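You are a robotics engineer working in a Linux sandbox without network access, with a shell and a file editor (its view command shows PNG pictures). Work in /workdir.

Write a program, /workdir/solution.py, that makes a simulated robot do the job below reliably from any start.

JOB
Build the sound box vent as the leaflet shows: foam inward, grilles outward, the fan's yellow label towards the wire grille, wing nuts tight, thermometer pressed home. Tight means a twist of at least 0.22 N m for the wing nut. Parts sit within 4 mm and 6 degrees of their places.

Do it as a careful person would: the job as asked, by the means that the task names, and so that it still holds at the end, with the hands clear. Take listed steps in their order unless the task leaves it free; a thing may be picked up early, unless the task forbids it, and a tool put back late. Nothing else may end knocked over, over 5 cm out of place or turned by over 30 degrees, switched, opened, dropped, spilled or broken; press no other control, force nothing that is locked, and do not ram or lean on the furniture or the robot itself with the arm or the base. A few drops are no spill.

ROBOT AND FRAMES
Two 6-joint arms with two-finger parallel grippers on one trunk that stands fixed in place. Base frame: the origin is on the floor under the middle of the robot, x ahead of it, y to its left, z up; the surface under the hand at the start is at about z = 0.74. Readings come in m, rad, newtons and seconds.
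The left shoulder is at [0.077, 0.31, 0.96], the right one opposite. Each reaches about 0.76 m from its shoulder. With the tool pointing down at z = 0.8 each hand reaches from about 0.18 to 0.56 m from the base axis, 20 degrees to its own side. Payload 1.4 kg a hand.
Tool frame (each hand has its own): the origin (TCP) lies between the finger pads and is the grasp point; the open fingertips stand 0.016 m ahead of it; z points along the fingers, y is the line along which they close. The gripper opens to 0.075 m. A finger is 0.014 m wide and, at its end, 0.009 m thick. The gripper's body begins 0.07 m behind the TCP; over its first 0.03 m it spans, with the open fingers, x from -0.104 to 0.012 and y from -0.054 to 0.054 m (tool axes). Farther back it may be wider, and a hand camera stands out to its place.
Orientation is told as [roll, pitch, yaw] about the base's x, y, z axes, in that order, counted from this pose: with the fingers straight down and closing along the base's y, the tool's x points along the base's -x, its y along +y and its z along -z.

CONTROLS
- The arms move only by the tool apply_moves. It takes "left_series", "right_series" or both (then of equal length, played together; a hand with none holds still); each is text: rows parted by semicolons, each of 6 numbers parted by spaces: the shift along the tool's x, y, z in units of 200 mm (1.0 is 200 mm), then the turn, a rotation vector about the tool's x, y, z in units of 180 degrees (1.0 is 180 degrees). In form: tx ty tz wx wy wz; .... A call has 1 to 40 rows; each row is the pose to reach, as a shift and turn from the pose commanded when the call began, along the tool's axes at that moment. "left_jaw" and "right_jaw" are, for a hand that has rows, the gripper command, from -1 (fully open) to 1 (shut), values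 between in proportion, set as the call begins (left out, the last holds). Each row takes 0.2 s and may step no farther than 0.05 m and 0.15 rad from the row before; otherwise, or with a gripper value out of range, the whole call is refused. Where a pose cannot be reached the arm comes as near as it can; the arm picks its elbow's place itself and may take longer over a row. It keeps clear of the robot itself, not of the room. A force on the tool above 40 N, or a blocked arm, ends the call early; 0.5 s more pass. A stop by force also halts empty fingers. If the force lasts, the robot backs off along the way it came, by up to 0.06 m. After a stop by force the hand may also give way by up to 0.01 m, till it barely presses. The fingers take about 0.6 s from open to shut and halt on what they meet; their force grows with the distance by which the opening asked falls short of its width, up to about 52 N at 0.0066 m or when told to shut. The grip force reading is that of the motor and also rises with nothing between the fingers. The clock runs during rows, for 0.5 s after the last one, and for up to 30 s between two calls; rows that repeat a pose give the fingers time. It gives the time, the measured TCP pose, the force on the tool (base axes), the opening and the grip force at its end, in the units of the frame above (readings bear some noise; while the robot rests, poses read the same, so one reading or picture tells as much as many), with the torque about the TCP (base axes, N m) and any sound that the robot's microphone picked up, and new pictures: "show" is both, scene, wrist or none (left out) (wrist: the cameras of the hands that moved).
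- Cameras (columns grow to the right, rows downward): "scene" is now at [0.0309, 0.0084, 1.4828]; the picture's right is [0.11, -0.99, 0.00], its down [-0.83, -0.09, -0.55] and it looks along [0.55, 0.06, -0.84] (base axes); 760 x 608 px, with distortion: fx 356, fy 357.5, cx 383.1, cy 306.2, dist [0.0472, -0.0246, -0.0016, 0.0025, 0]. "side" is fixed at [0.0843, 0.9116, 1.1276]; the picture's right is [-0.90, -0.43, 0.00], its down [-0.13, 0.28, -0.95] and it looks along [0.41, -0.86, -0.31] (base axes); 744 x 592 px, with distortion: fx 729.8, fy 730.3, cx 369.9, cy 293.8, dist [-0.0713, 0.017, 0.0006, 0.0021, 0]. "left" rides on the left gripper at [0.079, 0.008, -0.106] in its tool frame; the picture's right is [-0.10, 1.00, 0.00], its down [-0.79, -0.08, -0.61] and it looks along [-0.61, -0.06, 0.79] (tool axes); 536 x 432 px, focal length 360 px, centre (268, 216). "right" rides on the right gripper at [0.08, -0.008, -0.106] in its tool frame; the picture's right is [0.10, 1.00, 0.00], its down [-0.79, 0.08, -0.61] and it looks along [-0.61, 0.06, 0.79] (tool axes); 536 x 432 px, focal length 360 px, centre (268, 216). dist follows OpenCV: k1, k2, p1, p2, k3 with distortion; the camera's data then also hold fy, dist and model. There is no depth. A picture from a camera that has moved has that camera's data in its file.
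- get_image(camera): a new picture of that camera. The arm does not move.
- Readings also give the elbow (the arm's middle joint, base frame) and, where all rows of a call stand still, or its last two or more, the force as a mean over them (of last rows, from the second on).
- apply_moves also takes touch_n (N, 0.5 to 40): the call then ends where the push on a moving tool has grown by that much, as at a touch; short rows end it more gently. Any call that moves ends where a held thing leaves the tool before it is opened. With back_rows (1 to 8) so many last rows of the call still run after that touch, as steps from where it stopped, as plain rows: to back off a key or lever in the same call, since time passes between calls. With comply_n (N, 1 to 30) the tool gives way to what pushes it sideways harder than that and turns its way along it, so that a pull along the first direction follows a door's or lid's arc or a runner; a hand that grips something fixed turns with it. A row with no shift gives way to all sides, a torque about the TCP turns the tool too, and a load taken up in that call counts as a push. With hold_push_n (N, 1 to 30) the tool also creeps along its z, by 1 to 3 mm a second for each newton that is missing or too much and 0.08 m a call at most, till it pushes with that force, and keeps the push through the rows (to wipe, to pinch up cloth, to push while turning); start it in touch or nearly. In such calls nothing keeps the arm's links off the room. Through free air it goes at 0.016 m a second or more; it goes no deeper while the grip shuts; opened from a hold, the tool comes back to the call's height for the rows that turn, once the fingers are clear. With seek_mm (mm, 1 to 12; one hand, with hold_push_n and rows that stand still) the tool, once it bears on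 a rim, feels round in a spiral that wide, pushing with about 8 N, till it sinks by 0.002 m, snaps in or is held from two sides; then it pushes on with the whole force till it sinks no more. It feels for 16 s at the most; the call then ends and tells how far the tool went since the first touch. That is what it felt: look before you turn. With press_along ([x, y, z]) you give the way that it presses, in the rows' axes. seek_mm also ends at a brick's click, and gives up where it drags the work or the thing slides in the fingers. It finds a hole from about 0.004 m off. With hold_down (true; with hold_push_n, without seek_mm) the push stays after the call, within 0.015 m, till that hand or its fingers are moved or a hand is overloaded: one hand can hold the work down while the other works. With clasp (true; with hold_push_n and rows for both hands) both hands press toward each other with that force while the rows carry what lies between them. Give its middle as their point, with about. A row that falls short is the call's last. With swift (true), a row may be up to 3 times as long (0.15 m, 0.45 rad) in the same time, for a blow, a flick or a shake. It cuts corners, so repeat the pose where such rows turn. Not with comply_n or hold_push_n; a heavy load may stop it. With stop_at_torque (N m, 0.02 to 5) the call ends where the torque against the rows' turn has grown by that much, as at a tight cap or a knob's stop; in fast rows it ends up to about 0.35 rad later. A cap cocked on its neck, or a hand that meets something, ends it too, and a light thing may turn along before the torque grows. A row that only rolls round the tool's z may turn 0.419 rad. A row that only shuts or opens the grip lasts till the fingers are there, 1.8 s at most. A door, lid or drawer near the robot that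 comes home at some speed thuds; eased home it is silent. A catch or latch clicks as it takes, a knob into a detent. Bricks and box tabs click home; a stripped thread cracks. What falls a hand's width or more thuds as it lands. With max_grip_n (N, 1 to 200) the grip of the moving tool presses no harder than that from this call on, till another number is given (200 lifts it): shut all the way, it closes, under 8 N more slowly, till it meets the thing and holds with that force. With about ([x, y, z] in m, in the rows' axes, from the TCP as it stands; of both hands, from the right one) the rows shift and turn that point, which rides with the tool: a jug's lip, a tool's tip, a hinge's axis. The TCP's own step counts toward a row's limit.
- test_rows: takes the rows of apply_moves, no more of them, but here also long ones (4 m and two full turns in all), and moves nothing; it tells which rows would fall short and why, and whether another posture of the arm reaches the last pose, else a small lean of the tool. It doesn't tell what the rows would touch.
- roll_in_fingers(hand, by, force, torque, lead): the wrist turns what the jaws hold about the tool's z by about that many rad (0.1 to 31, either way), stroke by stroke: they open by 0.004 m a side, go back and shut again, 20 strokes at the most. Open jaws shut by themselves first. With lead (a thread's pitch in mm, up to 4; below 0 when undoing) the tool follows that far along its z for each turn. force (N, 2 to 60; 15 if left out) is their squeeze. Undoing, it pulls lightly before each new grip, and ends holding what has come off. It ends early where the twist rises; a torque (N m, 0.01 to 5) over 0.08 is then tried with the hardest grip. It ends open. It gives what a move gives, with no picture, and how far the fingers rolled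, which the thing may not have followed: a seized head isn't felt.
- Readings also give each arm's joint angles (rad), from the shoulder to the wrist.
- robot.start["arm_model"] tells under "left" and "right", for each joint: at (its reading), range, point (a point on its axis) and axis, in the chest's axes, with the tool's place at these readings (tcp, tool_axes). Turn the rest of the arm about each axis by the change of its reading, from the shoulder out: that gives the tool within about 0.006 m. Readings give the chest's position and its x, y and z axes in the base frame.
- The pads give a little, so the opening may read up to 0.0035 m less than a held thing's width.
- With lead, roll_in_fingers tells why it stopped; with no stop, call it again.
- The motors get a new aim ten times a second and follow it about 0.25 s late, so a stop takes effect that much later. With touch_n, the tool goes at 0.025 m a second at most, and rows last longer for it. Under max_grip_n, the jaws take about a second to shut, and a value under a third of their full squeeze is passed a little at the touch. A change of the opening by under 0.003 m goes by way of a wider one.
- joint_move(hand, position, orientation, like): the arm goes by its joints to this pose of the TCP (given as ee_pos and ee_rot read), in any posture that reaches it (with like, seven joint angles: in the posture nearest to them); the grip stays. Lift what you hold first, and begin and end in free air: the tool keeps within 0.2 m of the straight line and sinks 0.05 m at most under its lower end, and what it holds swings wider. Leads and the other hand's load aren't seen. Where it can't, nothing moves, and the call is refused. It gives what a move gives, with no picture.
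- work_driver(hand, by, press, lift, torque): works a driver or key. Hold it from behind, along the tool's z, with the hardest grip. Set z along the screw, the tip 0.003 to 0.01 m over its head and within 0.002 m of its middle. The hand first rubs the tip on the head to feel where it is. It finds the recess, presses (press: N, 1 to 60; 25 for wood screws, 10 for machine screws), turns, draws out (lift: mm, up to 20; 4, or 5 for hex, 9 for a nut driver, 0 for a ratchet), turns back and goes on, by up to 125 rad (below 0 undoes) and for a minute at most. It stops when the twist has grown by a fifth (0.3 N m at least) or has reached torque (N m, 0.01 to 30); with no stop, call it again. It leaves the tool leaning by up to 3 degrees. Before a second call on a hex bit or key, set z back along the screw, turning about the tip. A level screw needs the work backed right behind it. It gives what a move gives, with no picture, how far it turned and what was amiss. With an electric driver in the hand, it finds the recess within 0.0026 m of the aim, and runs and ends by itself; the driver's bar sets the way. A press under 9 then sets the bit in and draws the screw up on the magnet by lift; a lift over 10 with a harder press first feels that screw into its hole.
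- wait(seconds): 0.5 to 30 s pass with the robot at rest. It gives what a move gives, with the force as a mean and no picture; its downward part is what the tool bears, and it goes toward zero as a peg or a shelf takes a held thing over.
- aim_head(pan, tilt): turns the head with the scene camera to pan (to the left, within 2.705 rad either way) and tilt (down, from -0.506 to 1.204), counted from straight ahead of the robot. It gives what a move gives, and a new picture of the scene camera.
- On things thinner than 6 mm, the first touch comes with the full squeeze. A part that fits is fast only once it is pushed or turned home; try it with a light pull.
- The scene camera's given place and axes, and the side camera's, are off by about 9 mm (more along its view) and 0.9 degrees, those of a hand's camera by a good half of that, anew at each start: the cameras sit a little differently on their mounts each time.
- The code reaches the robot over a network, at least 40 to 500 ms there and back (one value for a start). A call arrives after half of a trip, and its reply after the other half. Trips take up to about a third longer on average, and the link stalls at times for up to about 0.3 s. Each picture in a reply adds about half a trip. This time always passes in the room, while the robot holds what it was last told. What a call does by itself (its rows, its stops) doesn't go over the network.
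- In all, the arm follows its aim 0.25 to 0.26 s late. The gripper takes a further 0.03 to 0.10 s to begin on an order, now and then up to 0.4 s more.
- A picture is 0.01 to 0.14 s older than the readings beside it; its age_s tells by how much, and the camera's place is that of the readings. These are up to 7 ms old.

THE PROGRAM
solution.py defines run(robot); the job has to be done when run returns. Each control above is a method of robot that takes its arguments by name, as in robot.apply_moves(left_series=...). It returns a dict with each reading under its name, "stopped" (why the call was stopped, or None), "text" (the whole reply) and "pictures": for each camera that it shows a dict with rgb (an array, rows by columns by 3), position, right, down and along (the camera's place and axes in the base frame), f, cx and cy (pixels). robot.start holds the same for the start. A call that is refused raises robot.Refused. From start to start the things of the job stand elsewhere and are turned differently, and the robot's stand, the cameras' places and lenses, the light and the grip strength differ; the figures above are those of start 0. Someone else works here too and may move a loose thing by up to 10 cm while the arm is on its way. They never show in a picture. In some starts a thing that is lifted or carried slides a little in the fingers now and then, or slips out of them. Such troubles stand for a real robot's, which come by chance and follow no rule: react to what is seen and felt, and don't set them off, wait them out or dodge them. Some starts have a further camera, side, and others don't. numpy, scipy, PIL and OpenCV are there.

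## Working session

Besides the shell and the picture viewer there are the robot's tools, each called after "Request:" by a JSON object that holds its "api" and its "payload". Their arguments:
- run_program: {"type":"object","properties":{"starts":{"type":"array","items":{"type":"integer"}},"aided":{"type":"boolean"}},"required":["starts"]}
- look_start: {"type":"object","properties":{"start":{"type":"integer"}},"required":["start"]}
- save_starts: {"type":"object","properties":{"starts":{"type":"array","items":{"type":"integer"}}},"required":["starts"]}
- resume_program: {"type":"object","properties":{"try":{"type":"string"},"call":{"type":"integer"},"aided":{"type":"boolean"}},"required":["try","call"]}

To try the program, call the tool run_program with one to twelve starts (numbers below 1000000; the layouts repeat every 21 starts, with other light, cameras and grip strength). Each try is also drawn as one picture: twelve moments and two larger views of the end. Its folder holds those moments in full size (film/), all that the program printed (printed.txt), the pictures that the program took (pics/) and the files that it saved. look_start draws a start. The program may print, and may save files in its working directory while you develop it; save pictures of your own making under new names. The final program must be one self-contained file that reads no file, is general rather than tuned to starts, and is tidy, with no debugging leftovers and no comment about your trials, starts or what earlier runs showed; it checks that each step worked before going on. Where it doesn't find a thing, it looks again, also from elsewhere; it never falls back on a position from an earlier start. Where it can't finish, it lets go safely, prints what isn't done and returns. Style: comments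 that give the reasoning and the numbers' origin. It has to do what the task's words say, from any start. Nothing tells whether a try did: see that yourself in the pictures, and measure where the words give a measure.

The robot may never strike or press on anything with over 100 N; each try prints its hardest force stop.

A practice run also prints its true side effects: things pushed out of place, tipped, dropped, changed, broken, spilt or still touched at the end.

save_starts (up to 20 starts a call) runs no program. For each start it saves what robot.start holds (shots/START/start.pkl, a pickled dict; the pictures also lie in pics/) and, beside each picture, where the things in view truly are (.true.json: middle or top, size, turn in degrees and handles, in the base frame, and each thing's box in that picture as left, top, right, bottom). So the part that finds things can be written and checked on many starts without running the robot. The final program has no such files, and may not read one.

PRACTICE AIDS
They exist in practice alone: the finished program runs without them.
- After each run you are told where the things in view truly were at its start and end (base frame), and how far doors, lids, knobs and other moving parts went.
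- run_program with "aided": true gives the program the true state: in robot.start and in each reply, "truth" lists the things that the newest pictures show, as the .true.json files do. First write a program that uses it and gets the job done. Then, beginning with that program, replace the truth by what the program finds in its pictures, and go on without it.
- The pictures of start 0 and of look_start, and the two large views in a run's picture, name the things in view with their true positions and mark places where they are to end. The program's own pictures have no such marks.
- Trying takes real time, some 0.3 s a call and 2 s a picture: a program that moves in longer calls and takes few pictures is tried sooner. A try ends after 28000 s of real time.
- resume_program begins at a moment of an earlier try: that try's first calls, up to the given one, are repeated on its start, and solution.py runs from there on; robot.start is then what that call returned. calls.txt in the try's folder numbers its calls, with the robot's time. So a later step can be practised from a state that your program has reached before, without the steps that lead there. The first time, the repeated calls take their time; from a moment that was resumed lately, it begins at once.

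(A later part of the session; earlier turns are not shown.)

```bash
cd /workdir; cat dev/k6.py | head -360
```

```text
# ---------------------------------------------------------------------------------------------
# Looking, picking and putting.

# The middle of what a hand's camera sees below its fingertips, as a direction in the tool's axes.
GAZE = np.array([-0.41, 0, 0.91])
# How a thing may sit in the fingers, in the tool's axes: the pads fix all but a slide and a turn on them.
SLIDE = np.array([1 * MM, 0.15 * MM, 1 * MM, 0.3 * DEG, 1.5 * DEG, 0.3 * DEG])
# Half the length of the part of a panel that goes into its slot.
HALF_TAB = dict(baffle=0.018, filter=0.018, louvre=0.018, grille=0.018, fan=0.04, wall=0.06)
TRIES = 7


def park_pose(hand):
    return tool_pose([0.25, 0.48 * SIDE[hand], 1.02], -0.1, 0.5 * SIDE[hand])


class Hands:
    def __init__(self, robot):
        self.rig = Rig(robot)
        self.room, self.world, self.arms = Room(self.rig), self.rig.world, self.rig.arms
        self.troubles, self.pinning = 0, None

    def other(self, arm):
        return next(a for a in self.arms.values() if a is not arm)

    def drive(self, arm, goal):
        if arm.adrift:
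            # Finding the command again may lower the hand by 20 mm, so that is done higher up.
            arm.lift(0.04 * (arm.pose[2, 3] < 0.95), learn=False)
            arm.resync()
        arm.follow(arm.route(goal, self.room.obstacles([arm.held], self.other(arm))), jaw=arm.jaw)

    def park(self, arm):
        goal = ik(arm.name, park_pose(arm.name))[0]
        if np.abs(arm.q - goal).max() > 0.1 and arm is not self.pinning:
            self.drive(arm, goal)

    def travel(self, arm, T):
        self.park(self.other(arm))
        goal, room = arm.solve(T)
        if room < -0.03:
            raise Trouble("out of reach")
        self.drive(arm, goal)

    def view(self, arm, point, distance, along=-Z, variety=0.0):
        """Bring an empty hand's camera about that far from a point, looking as nearly as it can along a direction."""
        other, random, count = self.other(arm), self.world.random, 2000
        if not other.held:
            self.park(other)
        far = distance * np.where(np.arange(count) % 3, random.uniform(0.7, 1.3, count), random.uniform(1.3, 2.2, count))
        R = tool_pose(np.zeros(3), random.uniform(-45, 25, count) * DEG, random.uniform(-180, 180, count) * DEG)[:, :3, :3]
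        eye = point - R @ GAZE * far[:, None]
        q, room = arm.solve(pose(eye - R @ arm.camera.read[:3, 3], R))
        cost = 2 * np.abs(far / distance - 1) - 2 * R @ GAZE @ unit(along) + 0.3 * np.linalg.norm((q - arm.q) * LEVER, axis=1)
        cost += 0.1 * np.abs(q[:, 5]) + variety * random.normal(size=count)
        ok = np.flatnonzero(room > 0.05)
        ok = ok[np.argsort(cost[ok])][:400]
        own = arm.links + arm.fingers + [arm.hand, arm.camera]
        for k in ok[clearance(arm.boxes(q[ok], OPENING), self.room.obstacles(arm=other)) > 0.03]:
            if self.world.cast(eye[k], (point - eye[k])[None], own)[0][0] > 1 - 0.05 / far[k]:
                arm.jaw = OPENING
                return self.drive(arm, q[k])
        raise Trouble("no view")

    def glance(self, arm, without=None):
        """Take a picture with a hand's camera, and correct the belief by its fingers and the things at rest."""
        picture = self.rig.picture(arm.name)
        fingers = fit(self.world, picture, arm.fingers, 0.1, tries=12)
        T = arm.pose  # DEV
        things, saved = self.room.at_rest([without, arm.held, self.other(arm).held]), self.world.save()
        picture.share = fit(self.world, picture, things, 0.33, tries=150)
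        if picture.share < 0.5:
            # The hand may be farther off than reckoned; a wider search counts only if it finds clearly more.
            first, least = self.world.save(), max(picture.share + 0.04, 0.38)
            self.world.restore(saved)
            arm.hand.loosen(2 * PLAY)
            share = fit(self.world, picture, things, least, tries=200)
            say("   loosened after", picture.share, share)
            if share > least:
                picture.share = share
            else:
                self.world.restore(first)
        say("   glance", arm.name, fingers, picture.share, gap(T, arm.pose)[:3] * 1e3, gap(T, arm.pose)[3:] / DEG)
        snap(self, picture)  # DEV
        return picture

    def confirm(self, picture, thing, node, sigma, level=False):
        """Match one thing anew, allowing its node that much change, or else four times as much. True if it is there."""
        saved, before, results, mirrors = self.world.save(), thing.pose, [], CHROME in thing.shape.material
        for scale in (1, 4):
            node.loosen(scale * sigma, level)
            share = fit(self.world, picture, [thing], tries=32 * scale)
            _, seen, suited = likeness(picture, thing.shape, thing.pose[None], backdrop(self.world, picture, thing, thing.pose[None]))
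            say("   confirm", thing.name, scale, share, seen[0], suited[0], gap(before, thing.pose)[:3] * 1e3, gap(before, thing.pose)[3:] / DEG)
            snap(self, picture, thing)  # DEV
            if share > 0.55 and suited[0] > 0.75:
                return True
            if share > 0.3 and suited[0] > 0.65 - 0.25 * (mirrors or share > 0.55):
                results.append((share + suited[0] - 0.02 * scale, self.world.save()))
            self.world.restore(saved)
        if results:
            self.world.restore(max(results, key=lambda result: result[0])[1])
        return bool(results)

    def sight(self, arm, thing):
        """Check that a thing is where it is believed to be."""
        picture = self.glance(arm, thing if thing.name not in ("floor", "lid") else None)
        sigma = spread(1, 0.3, 0.5, 1) if thing.parent else spread(3, 0.3, 0.3, 3)
        if not self.confirm(picture, thing, thing, sigma, True):
            raise Trouble(f"the {thing.name} is not where it was")

    def sight_held(self, arm, eye):
        """Measure, with the camera of the hand `eye`, how the held thing sits in the fingers."""
        picture, thing = self.glance(eye), arm.held
        if thing.name == "thermometer" and not arm.measured:
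            # The pads do not square a disc: it may sit some 20 degrees off any way.
            sigma, T = spread(2, 2, 9, 9), thing.pose
            guesses = T @ pose(thing.shape.centre + 0.015 * Z) @ nudge(self.world.random.normal(size=(3000, 6)) * sigma * [1, 1, 1, 1.3, 1.3, 0])
            merit = hunt(self.world, picture, thing, guesses @ pose(-thing.shape.centre - 0.015 * Z), sigma / 2, 6)
            say("   in hand", merit, *self.world.note, gap(T, thing.pose)[:3] * 1e3, gap(T, thing.pose)[3:] / DEG)
            arm.grasp.put(arm.hand, np.eye(4), spread(1.5, 1.5, 3, 3))
            thing.hang(arm.grasp, np.zeros(6))
            arm.measured = True
        if not self.confirm(picture, thing, arm.grasp, SLIDE + (thing.name == "nut") * spread(0, 0, 0, 3)):
            raise Trouble(f"the {thing.name} does not show in the fingers")
        return picture

    def roomiest(self, arm, thing, width, tool):
        """The opening that leaves the fingers most room, towards the thing and towards its neighbours."""
        if thing.name == "floor":
            return width + 0.009  # One finger goes into a slot.
        openings = np.minimum(width + np.array([0.01, 0.014, 0.019, 0.025]), OPENING)
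        around = self.room.obstacles([thing])
        room = np.min([clearance(arm.boxes(arm.solve(up(np.full(4, h)) @ tool)[0], openings), around) for h in (0.008, 0.02)], 0)
        return openings[np.argmax(np.minimum(room + 0.004, (openings - width) / 2) - 0.01 * openings)]

    def take(self, arm, thing, grip, force=200):
        """Come down on a thing and close the fingers on it."""
        def aim(height):
            """Should the thing prove farther off than planned, the fingers rather take a little less of it than stretch the arm."""
            tools = skewed(thing, thing.pose @ grip.pose, grip.skew) @ up(-np.linspace(0, 0.006, 7))
            elbow = np.minimum(arm.solve(tools)[0][:, 2], STRETCHED)
            return up(height) @ tools[(elbow + 1e-4 * np.arange(7) * (elbow < STRETCHED)).argmax() * (thing.name not in ("buffer", "nut"))]

        height = rise(thing, thing.pose, aim(0))[0]
        arm.jaw = self.roomiest(arm, thing, opening_for(grip.width, grip.skew) - 0.014, aim(0))
        self.travel(arm, aim(height))
        before = thing.pose
        self.sight(arm, thing)
        if np.linalg.norm(gap(before, thing.pose)[:3]) > 0.006:
            arm.glide(aim(height))
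            self.sight(arm, thing)
        arm.home_in(aim(height - 0.008), 0.002, tries=2)
        arm.glide(aim(0.002))
        # The shoulder's friction varies by about a degree, which tells the more the farther the hand is out.
        if np.linalg.norm(gap(arm.pose, aim(0))[:3]) > max(0.011, 0.023 * np.linalg.norm(arm.pose[:3, 3] - arm_root(arm.name))):
            raise Trouble(f"the hand is held up on its way to the {thing.name}")
        arm.home_in(aim(0), 0.0015, tries=2)
        if thing.name in ("buffer", "nut"):
            arm.home_in(aim(0), 0.0025, tries=3)
            # The pads have 6 mm of a nut's hub in height, and as much to either side.
            if thing.name == "nut" and np.linalg.norm(gap(arm.pose, aim(0))[:3]) > 0.0035:
                raise Trouble("the hand does not come to rest on the nut")
        if grip.skew:
            thing.put(None, skewed(thing, thing.pose @ grip.pose, grip.skew) @ inv(grip.pose), np.zeros(6))
        self.close(arm, thing, grip, force)

    def close(self, arm, thing, grip, force=200):
        d = gap(grip.pose, inv(thing.pose) @ arm.pose)
        arm.set_jaw(0, max_grip_n=force)
        say("   width", arm.width, grip.width, "grip off", d[:3] * 1e3, d[3:] / DEG)
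        # A disc on a panel's face, 3 mm thick, may or may not be between the pads; a handle stays aslant till it is lifted.
        if not -0.0055 < arm.width - grip.width < 0.003 + 0.02 * abs(grip.skew):
            raise Trouble(f"the fingers did not get the {thing.name}")
        # The pads square the thing up and centre it; its slide and turn on them stay as they were, as does the way a nut's wings point.
        self.touched(thing.parent)
        arm.grasp.put(arm.hand, np.eye(4), SLIDE + abs(grip.skew) * np.array([0.005, 0.002, 0.005, 0.15, 0.15, 0.15]))
        thing.put(arm.grasp, inv(grip.pose @ nudge(d * [1, 0, 1, 0, 1, thing.name == "nut"])), np.zeros(6))
        arm.held, arm.held_width, arm.measured = thing, min(arm.width, grip.width), False

    def touched(self, thing):
        """The board under a thing that was handled may have shifted a little."""
        if thing and thing.line[-1].name in BOARDS:
            thing.line[-1].loosen(spread(1, 0, 0, 0.3), True)

    def pick(self, arm, thing, grip):
        board = thing.parent
        self.take(arm, thing, grip)
        start = arm.pose
        arm.lift(hover(thing.shape, thing.pose, self.room.obstacles([thing])))
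        if board and thing.name in SEATS:
            if (risen := arm.pose[2, 3] - start[2, 3]) < 0.015:
                arm.lift(0.022 - risen)
            say("   lifted", (arm.pose[2, 3] - start[2, 3]) * 1e3, arm.force)
            # A tab that is cocked in its slot takes the board up with it. Free, a wall reads up to 4.5 N, the others 3 N.
            if -arm.force[2] > 4.6 + 1.5 * (thing.name == "wall") + 0.5 * self.troubles:
                arm.glide(start, step=0.005, touching=True)
                self.let_go(arm, board, SEATED)
                board.loosen(spread(4, 0, 0, 2), True)
                raise Trouble(f"the {thing.name} jams in its slot")

    def let_go(self, arm, parent, sigma):
        thing = arm.held
        arm.relax()
        arm.set_jaw(self.roomiest(arm, thing, arm.width, arm.pose))
        thing.hang(parent, sigma)
        self.touched(parent)
        arm.held = None
        arm.lift(rise(thing, thing.pose, arm.pose)[0])

    def lower(self, arm, seat, eye=None):
        """Carry the held thing over a seat and bring it home there; `eye` is the hand that watches."""
        thing, half = arm.held, HALF_TAB.get(arm.held.name, 0) * bool(seat.depth)
        # A tab goes in by one corner, the other 4.5 mm higher: then only its thickness has to meet the slot.
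        side, cock, grip = 1, 0.00225 / (half or np.inf), inv(thing.pose) @ arm.pose
        if half:
            # It is the corner nearer to the fingers, and after trouble the other one, unless the joints' ends say otherwise.
            room = arm.solve(up(np.array([[0], [0.1]])) @ seat.pose @ pose(R=turn(1, np.array([cock, -cock]))) @ grip)[1].min(0)
            side = (1, -1)[np.argmax(np.minimum(room, 0.05) + (0.1 * grip[0, 3] + 1e-4) * (-1) ** self.troubles * np.array([1, -1]))]
        foot = thing.shape.corners[:, 2].min() * Z + side * half * X

        def tool(height, x=-0.003 * bool(half), y=0.0, lean=1):
            """The tool's pose for the foot at that height. Beside neighbours the top also leans 3 degrees away from them."""
            R = turn(1, side * lean * cock) @ turn(0, -np.sign(seat.aside) * lean * 3 * DEG)
            return up(height) @ seat.pose @ pose(foot + [side * x, y, 0], R) @ pose(-foot) @ inv(thing.pose) @ arm.pose

        def miss(T):
            """How far the thing's foot is from where it would be with the tool at T."""
            return carry(thing.pose, foot) - carry(T @ inv(arm.pose) @ thing.pose, foot)

        def above():
            return (carry(thing.pose, foot) - carry(seat.pose, foot))[2]

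        def press(*poses):
            arm.glide(*poses, step=0.003, touching=True)
            say("   down", above() * 1e3, gap(seat.pose, thing.pose)[:3] * 1e3, gap(seat.pose, thing.pose)[3:] / DEG, arm.force)

        def look(hand):
            # On a level spot, a thing that does not show well can still be put down by feel.
            with contextlib.suppress(*[Trouble] * (self.troubles > 2 and not seat.depth)):
                if self.sight_held(arm, hand).share < 0.3 and seat.depth and hand is (eye or arm):
                    raise Trouble("the place does not show")

        height = hover(thing.shape, seat.pose, self.room.obstacles([thing]))
        way = [(h, seat.aside) for h in np.arange(height, seat.depth + 0.02, -0.03)]
        between_studs = thing.name == "wall" and seat.aside
        if between_studs:
            way = [(height, 0.002), (0.102, 0.002), (0.035, seat.aside)]
        self.travel(arm, tool(height, y=way[0][1] if way else 0, lean=0))
        look(arm)
        if eye:
            arm.glide(tool(height))
            self.view(eye, carry(seat.pose, foot) + [0, 0.13 * SIDE[eye.name] * (thing.name == "lid"), seat.depth], 0.27, [0, -SIDE[eye.name], -0.8])
            look(eye)
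        for h, aside in way:
            if between_studs and h < 0.1:
                # The other panels stand 1.6 mm inside a wall and the studs 8 mm outside: once it is past
                # the studs' tops, it slides down along them, which also squares it.
                arm.glide(tool(0.102, y=-0.012, lean=0), tool(0.065, y=-0.012, lean=0), learn=False)
                h, aside = (h, aside) if above() < 0.074 else (0.065, -0.012)
            arm.home_in(tool(h, y=aside, lean=0), 0.002, carry(inv(arm.pose) @ thing.pose, foot), 1)
            if above() > h + 0.008:
                raise Trouble(f"the {thing.name} is held up on its way down")
            arm.home_in(tool(h, y=aside, lean=0), 0.003, carry(inv(arm.pose) @ thing.pose, foot), 1)
        if not seat.depth:
            arm.home_in(tool(0.007), 0.002, carry(inv(arm.pose) @ thing.pose, foot), 2)
            # Down till the thing stays behind, which shows that it stands.
            for height in (-0.004, -0.008, -0.012, -0.016):
                press(tool(height))
                if above() > height + 0.003:
                    break
            return
        for attempt in range(4 if half else 7):
            # What the cameras tell is off by up to a millimetre, so later tries are strewn about it.
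            x, y = self.world.random.normal(size=2) * (0.0007 + 0.0005 * bool(self.troubles)) * (attempt > 1) - [0.003 * bool(half), 0]
            arm.glide(tool(seat.depth + 0.008, x, y))
            if attempt % 2 or not attempt and height > seat.depth + 0.02:
                look(eye or arm)
            # The joints keep their aim best once they all run downwards, so the aim is checked just above the rim.
            for again in range(3):
                if again:
                    arm.glide(tool(seat.depth + 0.008, x, y))
                arm.glide(T := tool(seat.depth + 0.003, x, y))
                say("   aim", miss(T) * 1e3, gap(T, arm.pose)[3:] / DEG)
                if np.linalg.norm(miss(T)[:2]) + 0.16 * abs(gap(T, arm.pose)[5]) * (thing.name == "lid") < 0.0009 + 0.0008 * bool(half):
                    break
            low = seat.depth - 0.0055 - 0.001 * attempt * bool(half)
            press(tool(low, x, y))
            if half:
                # The wrist gives about 2 mm for each newton, so against friction a sweep of 9 mm moves the corner
                # by some 3 mm. It drops in, slides to the slot's end, and the rest of the tab follows.
                if above() > seat.depth - 0.0045:
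                    press(*[tool(low, y=sweep) for sweep in (0.009, -0.009, 0)])
                # A joint that turns back may lift the hand by 5 mm, so the aim first goes well below where the corner is.
                low = min(low, above()) - 0.007 - 0.001 * attempt
                press(tool(low), tool(low, 0.013), tool(min(low, -0.003), 0.011, lean=0))
                press(tool(-0.004, 0, lean=0))
            else:
                if above() > seat.depth - 0.003 - 0.001 * arm.laden:
                    # It bears on the rim, and is trailed round in a widening spiral.
                    press(*[tool(low, *(0.002 + a / 110000) * heading(a)[:2]) for a in range(0, 541, 60)], tool(low, x, y))
                # Down by steps of 14 mm (10 N at the most) while it follows: a lid may be on at one end only, and tilt.
                limit = seat.depth - 0.003
                while 0.001 < above() < limit:
                    limit = above() - 0.007
                    press(up(-min(above() + 0.004, 0.014)) @ arm.pose)
            self.touched(seat.parent)
            if above() < 0.0038 + 0.0015 * bool(half):
                return
            arm.relax()
            arm.lift(seat.depth + 0.006 - above(), learn=False)
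        raise Trouble(f"the {thing.name} does not go home")

    def put(self, arm, seat):
        """Put the held thing in its seat, let go, and see that it is there."""
        thing = arm.held
        self.lower(arm, seat, self.other(arm) if thing.name in ("lid", "thermometer") and seat.depth else None)
        self.let_go(arm, seat.parent, SEATED)
        if seat.depth:
            thing.put(seat.parent, seat.T, spread(1, 2, 1, 1))
        else:
            thing.put(None, pose([*thing.pose[:2, 3], seat.pose[2, 3]], seat.pose[:3, :3]), np.zeros(6))
            thing.loosen(spread(2, 0.3, 0.3, 4), True)
        self.sight(arm, thing)
        say("   lies", gap(seat.pose, thing.pose)[:3] * 1e3, gap(seat.pose, thing.pose)[3:] / DEG)
        tell(self, thing)  # DEV
        if seat.depth:
            if not sits(thing, seat.pose, spread(4, 3.5 + 20 * (thing.name == "thermometer"), 6, 6)):
                raise Trouble(f"the {thing.name} does not sit right")
            thing.put(seat.parent, seat.T, SEATED)
        thing.sure = True

    def hand_over(self, giver, taker, grip, air):
        thing = giver.held
        self.travel(giver, air @ inv(thing.pose) @ giver.pose)
        self.sight_held(giver, giver)
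        taker.jaw = opening_for(grip.width)
        self.drive(taker, taker.solve(thing.pose @ grip.pose @ up(-0.06))[0])
        for back in (0.03, 0.015):
            picture = self.glance(taker)
            share = fit(self.world, picture, giver.fingers + [thing], 0.3, tries=150)
            say("   met", share)
            snap(self, picture, thing)  # DEV
            if share < 0.3:
                raise Trouble("the hands do not find each other")
            taker.home_in(thing.pose @ grip.pose @ up(-back), 0.002, tries=2)
        taker.home_in(thing.pose @ grip.pose, 0.0012, tries=3)
        self.close(taker, thing, grip)
        giver.held = None
        giver.set_jaw(opening_for(giver.width))
        giver.glide(giver.pose @ up(-0.05))

    def overview(self):
        for arm in self.arms.values():
            self.park(arm)
        return self.rig.picture("scene")

    def examine(self, thing, point, seats, attempt):
```

```bash
cd /workdir; cat dev/k6.py | tail -n +361
```

```text
        """Look for a thing near a point from close by. A fair match has to show again in a second view."""
        earlier = thing.pose if thing.parent else None
        for look in range(3):
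            arm = self.arms["left" if point[1] > 0 else "right"]
            # A standing panel is seen aslant, so that its face shows.
            face = thing.pose[:3, 1] * (thing.name in SEATS and abs(thing.pose[2, 1]) < 0.3)
            along = face * np.sign(face @ (point - arm_root(arm.name))) - Z
            self.view(arm, point, min(0.19 + thing.shape.radius, 0.32) + 0.05 * (attempt > 0 and not look), along, 0.15 * bool(attempt + look))
            picture, saved = self.glance(arm, thing), self.world.save()
            merit = self.room.find(picture, thing, point, seats, askew=attempt > 0)
            snap(self, picture, thing)  # DEV
            # Paper and worn paint have the dial's colours, but show under a third of its edges.
            edges = thing.share if merit and thing.name == "thermometer" else 1
            if merit < 0.4 or edges < 0.33:
                self.world.restore(saved)
                return False
            point = middle(thing)
            plain = picture.inside(picture.project(point), 30) and self.room.read_marks(picture, thing)
            if plain and (merit > 1.5 and edges > 0.45 or earlier is not None and sits(thing, earlier, spread(8, 6, 15, 15))):
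                tell(self, thing)  # DEV
                return True
            earlier = thing.pose
        return False

    def locate(self, thing, seats=()):
        """Find a thing anew: where it was last; else where the head thinks it sees it; else all over the table."""
        last, tried = middle(thing), []
        last[2] = max(last[2], TABLE_Z)
        spots = sorted((spot for spot in patch(last, 1.2, 0.2) if self.room.on_table(spot, -0.05) and spot[0] < 0.85 and abs(spot[1]) < 0.7),
                       key=lambda spot: np.linalg.norm(spot - last[:2]))
        points = [last, None, last, None, None] + [np.append(spot, TABLE_Z + 0.03) for spot in spots[1:]]
        for attempt, point in enumerate(points):
            if point is None:
                if self.room.find(self.overview(), thing, None, seats, tried) < 0.3:
                    continue
                point = middle(thing)
            with contextlib.suppress(Trouble):
                if self.examine(thing, point, seats, attempt):
                    thing.sure = True
                    return
            tried.append(point)
            thing.put(None, NOWHERE, np.zeros(6))
        thing.put(None, NOWHERE @ pose(last), np.zeros(6))
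        raise Trouble(f"the {thing.name} cannot be found")

    def review(self):
        """See with the head whether someone has moved a board."""
        picture = self.overview()
        for board in (self.room.things[kind][0] for kind in BOARDS):
            if not board.parent:
                saved, before = self.world.save(), board.pose
                merit = self.room.find(picture, board, middle(board))
                if merit < 0.8 or np.linalg.norm(middle(board) - carry(before, board.shape.centre)) < 0.015:
                    self.world.restore(saved)

    def recover(self):
        """After trouble: open a hand that has lost its load, and lift both hands clear. Returns the hand that still holds."""
        for arm in self.arms.values():
            if arm.held and arm.width < arm.held_width - 0.004:
                x, y = middle(arm.held)[:2]
                arm.held.put(None, flat_pose(x, y, self.room.ground(np.array([[x, y]]), arm.held)[0], yaw_of(arm.held.pose)), np.zeros(6))
                arm.held = None
            if not arm.held and arm.jaw == 0:
                arm.set_jaw(opening_for(max(arm.width, 0.02)))
            if arm.pose[2, 3] < 0.93:
                arm.lift(0.04, learn=False)
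        return next((arm for arm in self.arms.values() if arm.held), None)

    def give_up(self):
        """Put down whatever is held, on a free spot if there is a way, and draw both hands back."""
        with contextlib.suppress(Trouble):
            arm = self.recover()
            leg = arm and Planner(self.room, arm.held, arm).leg(self.rests(arm.held))
            if leg:
                self.put(arm, leg[2])
        for arm in self.arms.values():
            with contextlib.suppress(Trouble):
                if arm.held:
                    # Straight down until the hand stays behind, so that the thing does not fall.
                    for T in up(-np.arange(0.01, 0.3, 0.01)) @ arm.pose:
                        arm.glide(T, touching=True)
                        if arm.pose[2, 3] > T[2, 3] + 0.006:
                            break
                    self.let_go(arm, None, np.zeros(6))
            with contextlib.suppress(Trouble):
                self.park(arm)

    def bring(self, thing, goals, finish=None):
        """Bring a thing to one of the goals, whatever regrips, searches and new tries that takes."""
        def rests():
            """A place that has been tried before is liked less."""
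            seats = self.rests(thing)
            for seat in seats:
                seat.cost += 2 * sum(np.linalg.norm(seat.pose[:3, 3] - place) < 0.05 for place in used)
            return seats

        holder, used, gripped, self.troubles = None, [], 0, 0
        for _ in range(2 * TRIES):
            try:
                if not holder and not thing.sure:
                    self.locate(thing, goals)
                    for seat in goals:
                        if thing.parent is seat.parent and np.allclose(thing.T, seat.T):
                            return seat
                planner = Planner(self.room, thing, holder, variety=min(self.troubles, 3))
                # After three troubles with one grip, another grip is the best hope.
                leg = holder and self.troubles - gripped >= 3 and planner.leg([seat for seat in rests() if not seat.depth])
                leg = leg or planner.leg(goals, dearest=7) or (planner if holder or thing.parent else planner.widen()).leg(goals, rests())
                if leg:
                    arm, grip, seat = leg
                    if not holder:
                        gripped = self.troubles
                        self.pick(arm, thing, grip)
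                    if seat in goals:
                        (finish or self.put)(arm, seat)
                        return seat
                    used.append(seat.pose[:3, 3])
                    self.put(arm, seat)
                    holder = None
                    continue
                if not any(np.isfinite(planner.costs(arm, seat, False)).any() for arm in planner.arms for seat in goals):
                    raise Trouble(f"the place of the {thing.name} is out of reach")
                meeting = planner.meeting(goals)
                if not meeting and (holder or thing.parent):
                    raise Trouble("no way to bring the " + thing.name)
                if not meeting:
                    if not self.stand_up(thing):
                        self.rake(thing)
                    continue
                giver, grip, taker, other_grip, air = meeting
                if not holder:
                    self.pick(giver, thing, grip)
                self.hand_over(giver, taker, other_grip, air)
                holder = taker
            except Trouble as trouble:
                say("  TROUBLE", trouble, self.rig.robot.n)
                self.troubles += 1
                if self.troubles >= TRIES:
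                    raise
                with contextlib.suppress(Trouble):
                    self.recover()
                    if self.troubles % 2 == 0 or "place" in str(trouble):
                        self.review()
                holder, thing.sure = next((arm for arm in self.arms.values() if arm.held), None), False
        raise Trouble(f"the {thing.name} could not be put in its place")

    def rests(self, thing):
        """Places where a thing can be put down to be gripped anew: slots, where a panel stands safest, and level free spots."""
        room, kind, around = self.room, thing.name, self.room.obstacles([thing])
        if kind == "lid":
            # Only the rack, which is empty by now, has room for it.
            rack = room.things["rack"][0]
            seats = [Seat(rack, place(x, y, yaw)) for x in (-40, 0) for y in (50, 86) for yaw in range(0, 360, 10)]
            spares = clearance(boxes([(np.array([up(0.02) @ seat.pose for seat in seats]), thing.shape)]), around)
            return [seat for seat, spare in zip(seats, spares) if spare > 0.012]
        # The walls' slots run close by the baffles, so a panel comes down outside of them.
        seats = [Seat(board, T, TAB * MM - T[2, 3], 0.007 * np.sign(T[1, 3] * T[1, 1]) * (board.name == "floor" and abs(T[1, 3]) > 0.05))
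                 for board, T in (room.slots(kind) if kind in SEATS else [])]
        spares = clearance(boxes([(np.array([up(0.018) @ seat.pose for seat in seats]).reshape(-1, 4, 4), thing.shape)]), around)
        seats = [seat for seat, spare in zip(seats, spares) if spare > 0.004]
        spots = patch(np.array([0.42, 0]), 0.7, 0.025)
        far = np.min([np.linalg.norm(spots - arm_root(hand)[:2], axis=1) for hand in SIDE], 0)
        spots, far = (v[(far < 0.56) & room.on_table(spots, 0.06)] for v in (spots, far))
        levels = room.ground(spots, thing)
        floor, rack = (room.things[board][0] for board in ("floor", "rack"))
        on_floor, on_rack = (board.shape.distance(carry(inv(board.pose), np.insert(spots, 2, board.pose[2, 3], axis=1))) < 0.01 for board in (floor, rack))
        # The closed box, which both hands reach, will do for the small parts that do not roll.
        on_floor &= kind not in ("buffer", "nut")
        ways = attitudes(kind, 0)
        ways = ways[:2] if kind == "thermometer" else ways if kind in SEATS and thing.pose[2, 2] < 0.5 else ways[:1]
        for way in ways:
            poses = sweep([way], spots, np.arange(0, 360, 360 if kind == "buffer" else 20) * DEG).reshape(len(spots), -1, 4, 4)
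            poses[..., 2, 3] += levels[:, None]
            # All that it stands on should be level for 25 mm around; at a pinch, 35 mm around its middle will do.
            # Nothing may stand within 25 mm of it.
            corners = carry(way, thing.shape.corners)
            wide = np.linalg.norm(corners[corners[:, 2] < 0.005, :2], axis=1).max() + 0.025
            ample, level = (np.all([np.abs(room.ground(spots + reach * heading(a)[:2], thing) - levels) < 0.002 for a in range(0, 360, 45)], 0)
                            for reach in (wide, min(wide, 0.035)))
            free = clearance(boxes([(up(0.025) @ poses.reshape(-1, 4, 4), thing.shape)]), around).reshape(len(spots), -1) > 0.024
            # On the rack only a wall, standing across the slots, is sure not to sink into one.
            bridges = (kind == "wall") & (np.abs(poses[..., :3, 0] @ rack.pose[:3, 1]) > 0.25)
            free &= (level & ~on_floor)[:, None] & (bridges | ~on_rack[:, None])
            # Spots 8 cm apart are enough to choose from: the roomy ones, at an easy reach.
            rank = 1 + 2 * ample + free.mean(1) + 10 * clearance(boxes([(up(0.07) @ poses[:, 0], thing.shape)]), around, 0.07) - 4 * np.abs(far - 0.36)
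            rank *= free.any(1)
            while rank.max() > 0:
                k = rank.argmax()
                seats += [Seat(room.table, inv(room.table.pose) @ T, cost=1.5 if ample[k] else 4) for T in poses[k, free[k]]]
                rank[np.linalg.norm(spots - spots[k], axis=1) < 0.08] = 0
        return seats

    def drag(self, thing, xs, ys, yaws, price, force=200):
        """Slide a board to the cheapest of these places that is free. False if there is no way."""
        start, around = thing.pose, self.room.obstacles([thing])
        around = around[0][1:], around[1][1:]
        spare = min(0.008, clearance(boxes([(start[None], thing.shape)]), around)[0] - 0.001)
        x, y, yaw = (v.ravel() for v in np.meshgrid(xs, ys, yaws))
        places = flat_pose(x, y, start[2, 3], yaw_of(start) + wrap(yaw - yaw_of(start), math.pi))
        free = np.all([clearance(boxes([(start @ nudge(part * gap(start, places)), thing.shape)]), around) > spare for part in np.linspace(0, 1, 7)], 0)
        # With its middle 45 mm from the table's edge (33 mm from the drawn-in rim), no push on a slot or stud tips it.
        places = places[free & self.room.on_table(places[:, :3, 3], 0.033)]
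        costs = price(places)
        goals = [Seat(self.room.table, inv(self.room.table.pose) @ places[k], cost=costs[k]) for k in np.argsort(costs)[:60]]
        say("  plan drag", start[:2, 3] * 1e3, spare, len(goals), [np.append(goal.pose[:2, 3] * 1e3, yaw_of(goal.pose) / DEG) for goal in goals[:1]])
        leg = goals and Planner(self.room, thing, dragging=True).leg(goals)
        if not leg:
            return False
        arm, grip, goal = leg
        self.take(arm, thing, grip, force)
        # If it slips from the fingers, it lies where it had got to, and that is looked at either way.
        with contextlib.suppress(Trouble):
            for _ in range(2):
                arm.glide(goal.pose @ inv(thing.pose) @ arm.pose, learn=False)
        self.let_go(arm, None, np.zeros(6))
        thing.put(None, flat_pose(*thing.pose[:2, 3], start[2, 3], yaw_of(thing.pose)), spread(3, 0.3, 0.05, 2))
        self.view(arm, thing.pose[:3, 3], 0.3)
        self.sight(arm, thing)
        thing.sure = True
        tell(self, thing)  # DEV
        if not sits(thing, goal.pose, spread(15, 15, 5, 6)):
            raise Trouble(f"the {thing.name} did not follow the hand")
        return True

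    def stroke(self, arm, thing, path, opening):
        """Come down beside or on a thing and move the fingers along a path, given in the thing's axes as it lies now."""
        height, arm.jaw = rise(thing, thing.pose, thing.pose @ path[0])[0], opening
        self.travel(arm, up(height) @ thing.pose @ path[0])
        self.sight(arm, thing)
        arm.home_in(up(height - 0.008) @ thing.pose @ path[0], 0.002, tries=2)
        arm.glide(thing.pose @ path[0], step=0.005, learn=False)
        arm.glide(*thing.pose @ path[1:], step=0.008, learn=False)
        say("   stroked", gap(thing.pose @ path[-1], arm.pose)[:3] * 1e3, arm.force)
        arm.relax()
        arm.lift(height, learn=False)
        thing.put(None, pose(arm.pose[:3, 3] * [1, 1, 0] - (thing.pose @ path[0])[:3, 3] * [1, 1, 0]) @ thing.pose, np.zeros(6))
        thing.sure = False

    def rake(self, thing):
        """Pull a thing that cannot be gripped where it is to a roomier place within easy reach, with the shut fingers laid over its edge."""
        random, count, options = self.world.random, 6000, []
        around, centre = self.room.obstacles([thing]), middle(thing)
        corners = carry(thing.pose, thing.shape.corners[8:16] if thing.name == "lid" else thing.shape.corners)
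        bearing, lean, over, length = random.uniform([-math.pi, 0, 0.008, 0.025], [math.pi, 70 * DEG, 0.025, 0.1], (count, 4)).T
        R = turn(2, bearing) @ turn(1, -lean) @ DOWN
        away, beneath = turn(2, bearing)[..., 0], R[..., 0]
        # The fingers' underside, some 5 mm from their middle, lies on the corner that stands out most against it.
        edge = corners[(corners @ (1e-3 * Z - beneath).T).argmax(0)]
        edge = centre * [1, 1, 0] + away * ((edge - centre) * away).sum(1)[:, None] + edge * Z
        tools = pose(edge - 0.005 * beneath + (over[:, None] - 0.0156) * R[..., 2],
                     R @ turn(0, random.uniform(-0.5, 0.5, count)) @ turn(2, random.uniform(-math.pi, math.pi, count)))
        pulls = pose(-np.linspace(0, 1, 5)[:, None, None] * away * length[:, None])
        way = np.array([clearance(boxes([(up(0.004) @ pull @ thing.pose, thing.shape)]), around) for pull in pulls])
        ends = carry(pulls[-1], centre)
        free = (way.min(0) > np.minimum(way[0], 0.002) - 0.001) & self.room.on_table(ends, 0.05)
        roomy = clearance(boxes([(up(0.02) @ pulls[-1] @ thing.pose, thing.shape)]), (around[0][1:], around[1][1:]))
        for arm in self.arms.values():
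            q, room = arm.solve(np.array([up(rise(thing, thing.pose, tools)) @ tools, *pulls[::2] @ tools]))
            awkward = np.abs(np.linalg.norm((ends - arm_root(arm.name))[:, :2], axis=1) - 0.38)
            # Fingers that reach deep and stand steep are least likely to slip over the edge.
            cost = np.where(free, strain(room.min(0)) + 30 * awkward - 40 * roomy - 100 * over * np.cos(lean) + lean, np.inf)
            ok = np.argsort(cost)[:min(800, np.isfinite(cost).sum())]
            if len(ok):
                spare = np.min([clearance(arm.boxes(joints[ok], 0.0), around, 0.02) for joints in q], 0)
                clear = (spare > 0) & (clearance(arm.boxes(q[1, ok], 0.0), boxes([(thing.pose, thing.shape)])) > -0.005)
                options += [(cost[k] + 0.002 / (s + 0.001), arm, k) for k, s in zip(ok[clear], spare[clear])]
        if not options:
            raise Trouble(f"the {thing.name} cannot be reached")
        cost, arm, k = min(options, key=lambda option: option[0])
        say("  plan rake", thing.name, arm.name, len(options), cost, centre * 1e3, pulls[-1, k, :2, 3] * 1e3, tools[k, :3, 2], over[k] * 1e3)
        self.stroke(arm, thing, inv(thing.pose) @ up(np.array([-0.002, -0.004])) @ pulls[[0, -1], k] @ tools[k], 0.002)

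    @contextlib.contextmanager
    def pinned(self, arm, board, point):
        """Meanwhile press on a board with the shut fingers, well away from a point, if the hand can reach it."""
        low, high = board.shape.corners[:8].min(0)[:2] + 0.012, board.shape.corners[:8].max(0)[:2] - 0.012
        x, y, yaw = self.world.random.uniform([*low, 0], [*high, 2 * math.pi], (600, 3)).T
        tools = board.pose @ flat_pose(x, y, 0, yaw) @ np.array([tip_pinch(Y, tilt, 0) for tilt in (-20, 0, 20)] * 200)
        q, room = arm.solve(up(np.array([[0.004], [0.03], [-0.015]])) @ tools)
        spare = clearance(arm.boxes(q[1], 0.0), self.room.obstacles(), 0.025)
        spare = np.minimum(spare, 0.012 + clearance(arm.boxes(q[0], 0.0), self.room.obstacles(), 0.025))
        far = np.linalg.norm(tools[:, :3, 3] - point, axis=1)
        cost = np.where((spare > 0.012) & (far > 0.22), strain(room.min(0)) - 100 * spare - 5 * far, np.inf)
        if np.isfinite(cost.min()):
            grip, arm.jaw = inv(board.pose) @ tools[cost.argmin()], 0.002
            say("  plan pin", arm.name, grip[:3, 3] * 1e3, cost.min())
            self.travel(arm, up(0.04) @ board.pose @ grip)
            self.glance(arm)
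            arm.home_in(up(0.015) @ board.pose @ grip, 0.003, tries=2)
            # 15 mm too deep presses with some 10 N.
            arm.glide(up(-0.015) @ board.pose @ grip, step=0.004, learn=False)
            self.pinning = arm
        try:
            yield
        finally:
            if self.pinning:
                self.pinning = None
                arm.relax()
                arm.lift(0.04, learn=False)

    def stand_up(self, thing):
        """Push a panel that lies flat against a board's side, and tilt it up there with a finger. False if there is no way."""
        centre, corners, options = middle(thing), carry(thing.pose, thing.shape.corners), []
        if thing.name not in SEATS or abs(thing.pose[2, 1]) < 0.5 or corners[:, 2].min() > TABLE_Z + 0.008:
            return False
        thick, angles = np.ptp(thing.shape.corners[:, 1]), np.linspace(-math.pi / 8, math.pi / 2, 11).clip(0)
        high = max(0.6 * thick, 0.008)
        for board, quarter in itertools.product([self.room.things[kind][0] for kind in ("tray", "rack", "floor")], range(4)):
            # In this frame the thing lies at the origin, and the board's side is `far` ahead along x.
            frame = flat_pose(*centre[:2], TABLE_Z, yaw_of(board.pose) + quarter * math.pi / 2)
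            side, own = carry(inv(frame) @ board.pose, board.shape.corners[:8]), carry(inv(frame), corners)
            far, axis = side[:, 0].min(), 2 * (abs(frame[:3, 0] @ thing.pose[:3, 2]) > abs(frame[:3, 0] @ thing.pose[:3, 0]))
            long = np.ptp(thing.shape.corners[:, axis])
            if not (0 < far < 0.2 and side[:, 1].min() < -0.015 and side[:, 1].max() > 0.015 and long < 0.1):
                continue
            around = self.room.obstacles([thing])
            slides = frame @ flat_pose(np.linspace(0, max(far - own[:, 0].max() - 0.005, 0), 8), 0, 0.004, 0) @ inv(frame) @ thing.pose
            if clearance(boxes([(slides, thing.shape)]), self.room.obstacles([thing, board])).min() < 0:
                continue
            # A pad rides on its near edge while its far edge slides into the corner. Only friction lifts it, so the
            # pad aims into it by some 22 mm (8 N), and dwells before it rises.
            radii = long - self.world.random.uniform(0.02, 0.026) * (1 - 0.4 * angles)
            arc = [[far - thick / 2 * math.sin(a) - r * math.cos(a), 0, r * math.sin(a) + high * math.cos(a)] for r, a in zip(radii, angles)]
            points = np.array([[own[:, 0].min() - 0.008, 0, high], *arc])
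            # The open hand leans so that its other finger stands over the thing.
            for arm, lean, aside, flip in itertools.product(self.arms.values(), (20, 28), range(-30, 31, 15), (1, -1)):
                T = pose(R=turn(0, aside * DEG)) @ pinch(np.zeros(3), flip * slant(lean + 90), slant(lean))
                path = frame @ pose(points - carry(T, np.array([0.002, -flip * OPENING / 2, 0.0156]))) @ T
                q, room = arm.solve(np.array([up(0.04) @ path[0], *path]))
                spare = clearance(arm.boxes(q, OPENING), (around[0][1:], around[1][1:])).min()
                if spare > 0.002 and clearance(arm.boxes(q, OPENING), around).min() > 0:
                    # The tray's side is higher than the finger, so the push itself holds the thing down there.
                    cost = strain(room.min()) + 10 * far + 0.003 / spare + abs(aside) / 20 + lean / 20 + 8 * (board.name == "tray")
                    options.append((cost, board, arm, inv(thing.pose) @ path))
        cost, *best = min(options, key=lambda option: option[0], default=[np.inf])
        if np.isfinite(cost):
            board, arm, path = best
            say("  plan stand up", thing.name, arm.name, len(options), cost, (thing.pose @ path)[[0, -1], :3, 3] * 1e3, (thing.pose @ path[0])[:3, 2])
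            with self.pinned(self.other(arm), board, centre):
                self.stroke(arm, thing, path, OPENING)
            board.loosen(spread(6, 0, 0, 2), True)
        return np.isfinite(cost)
```

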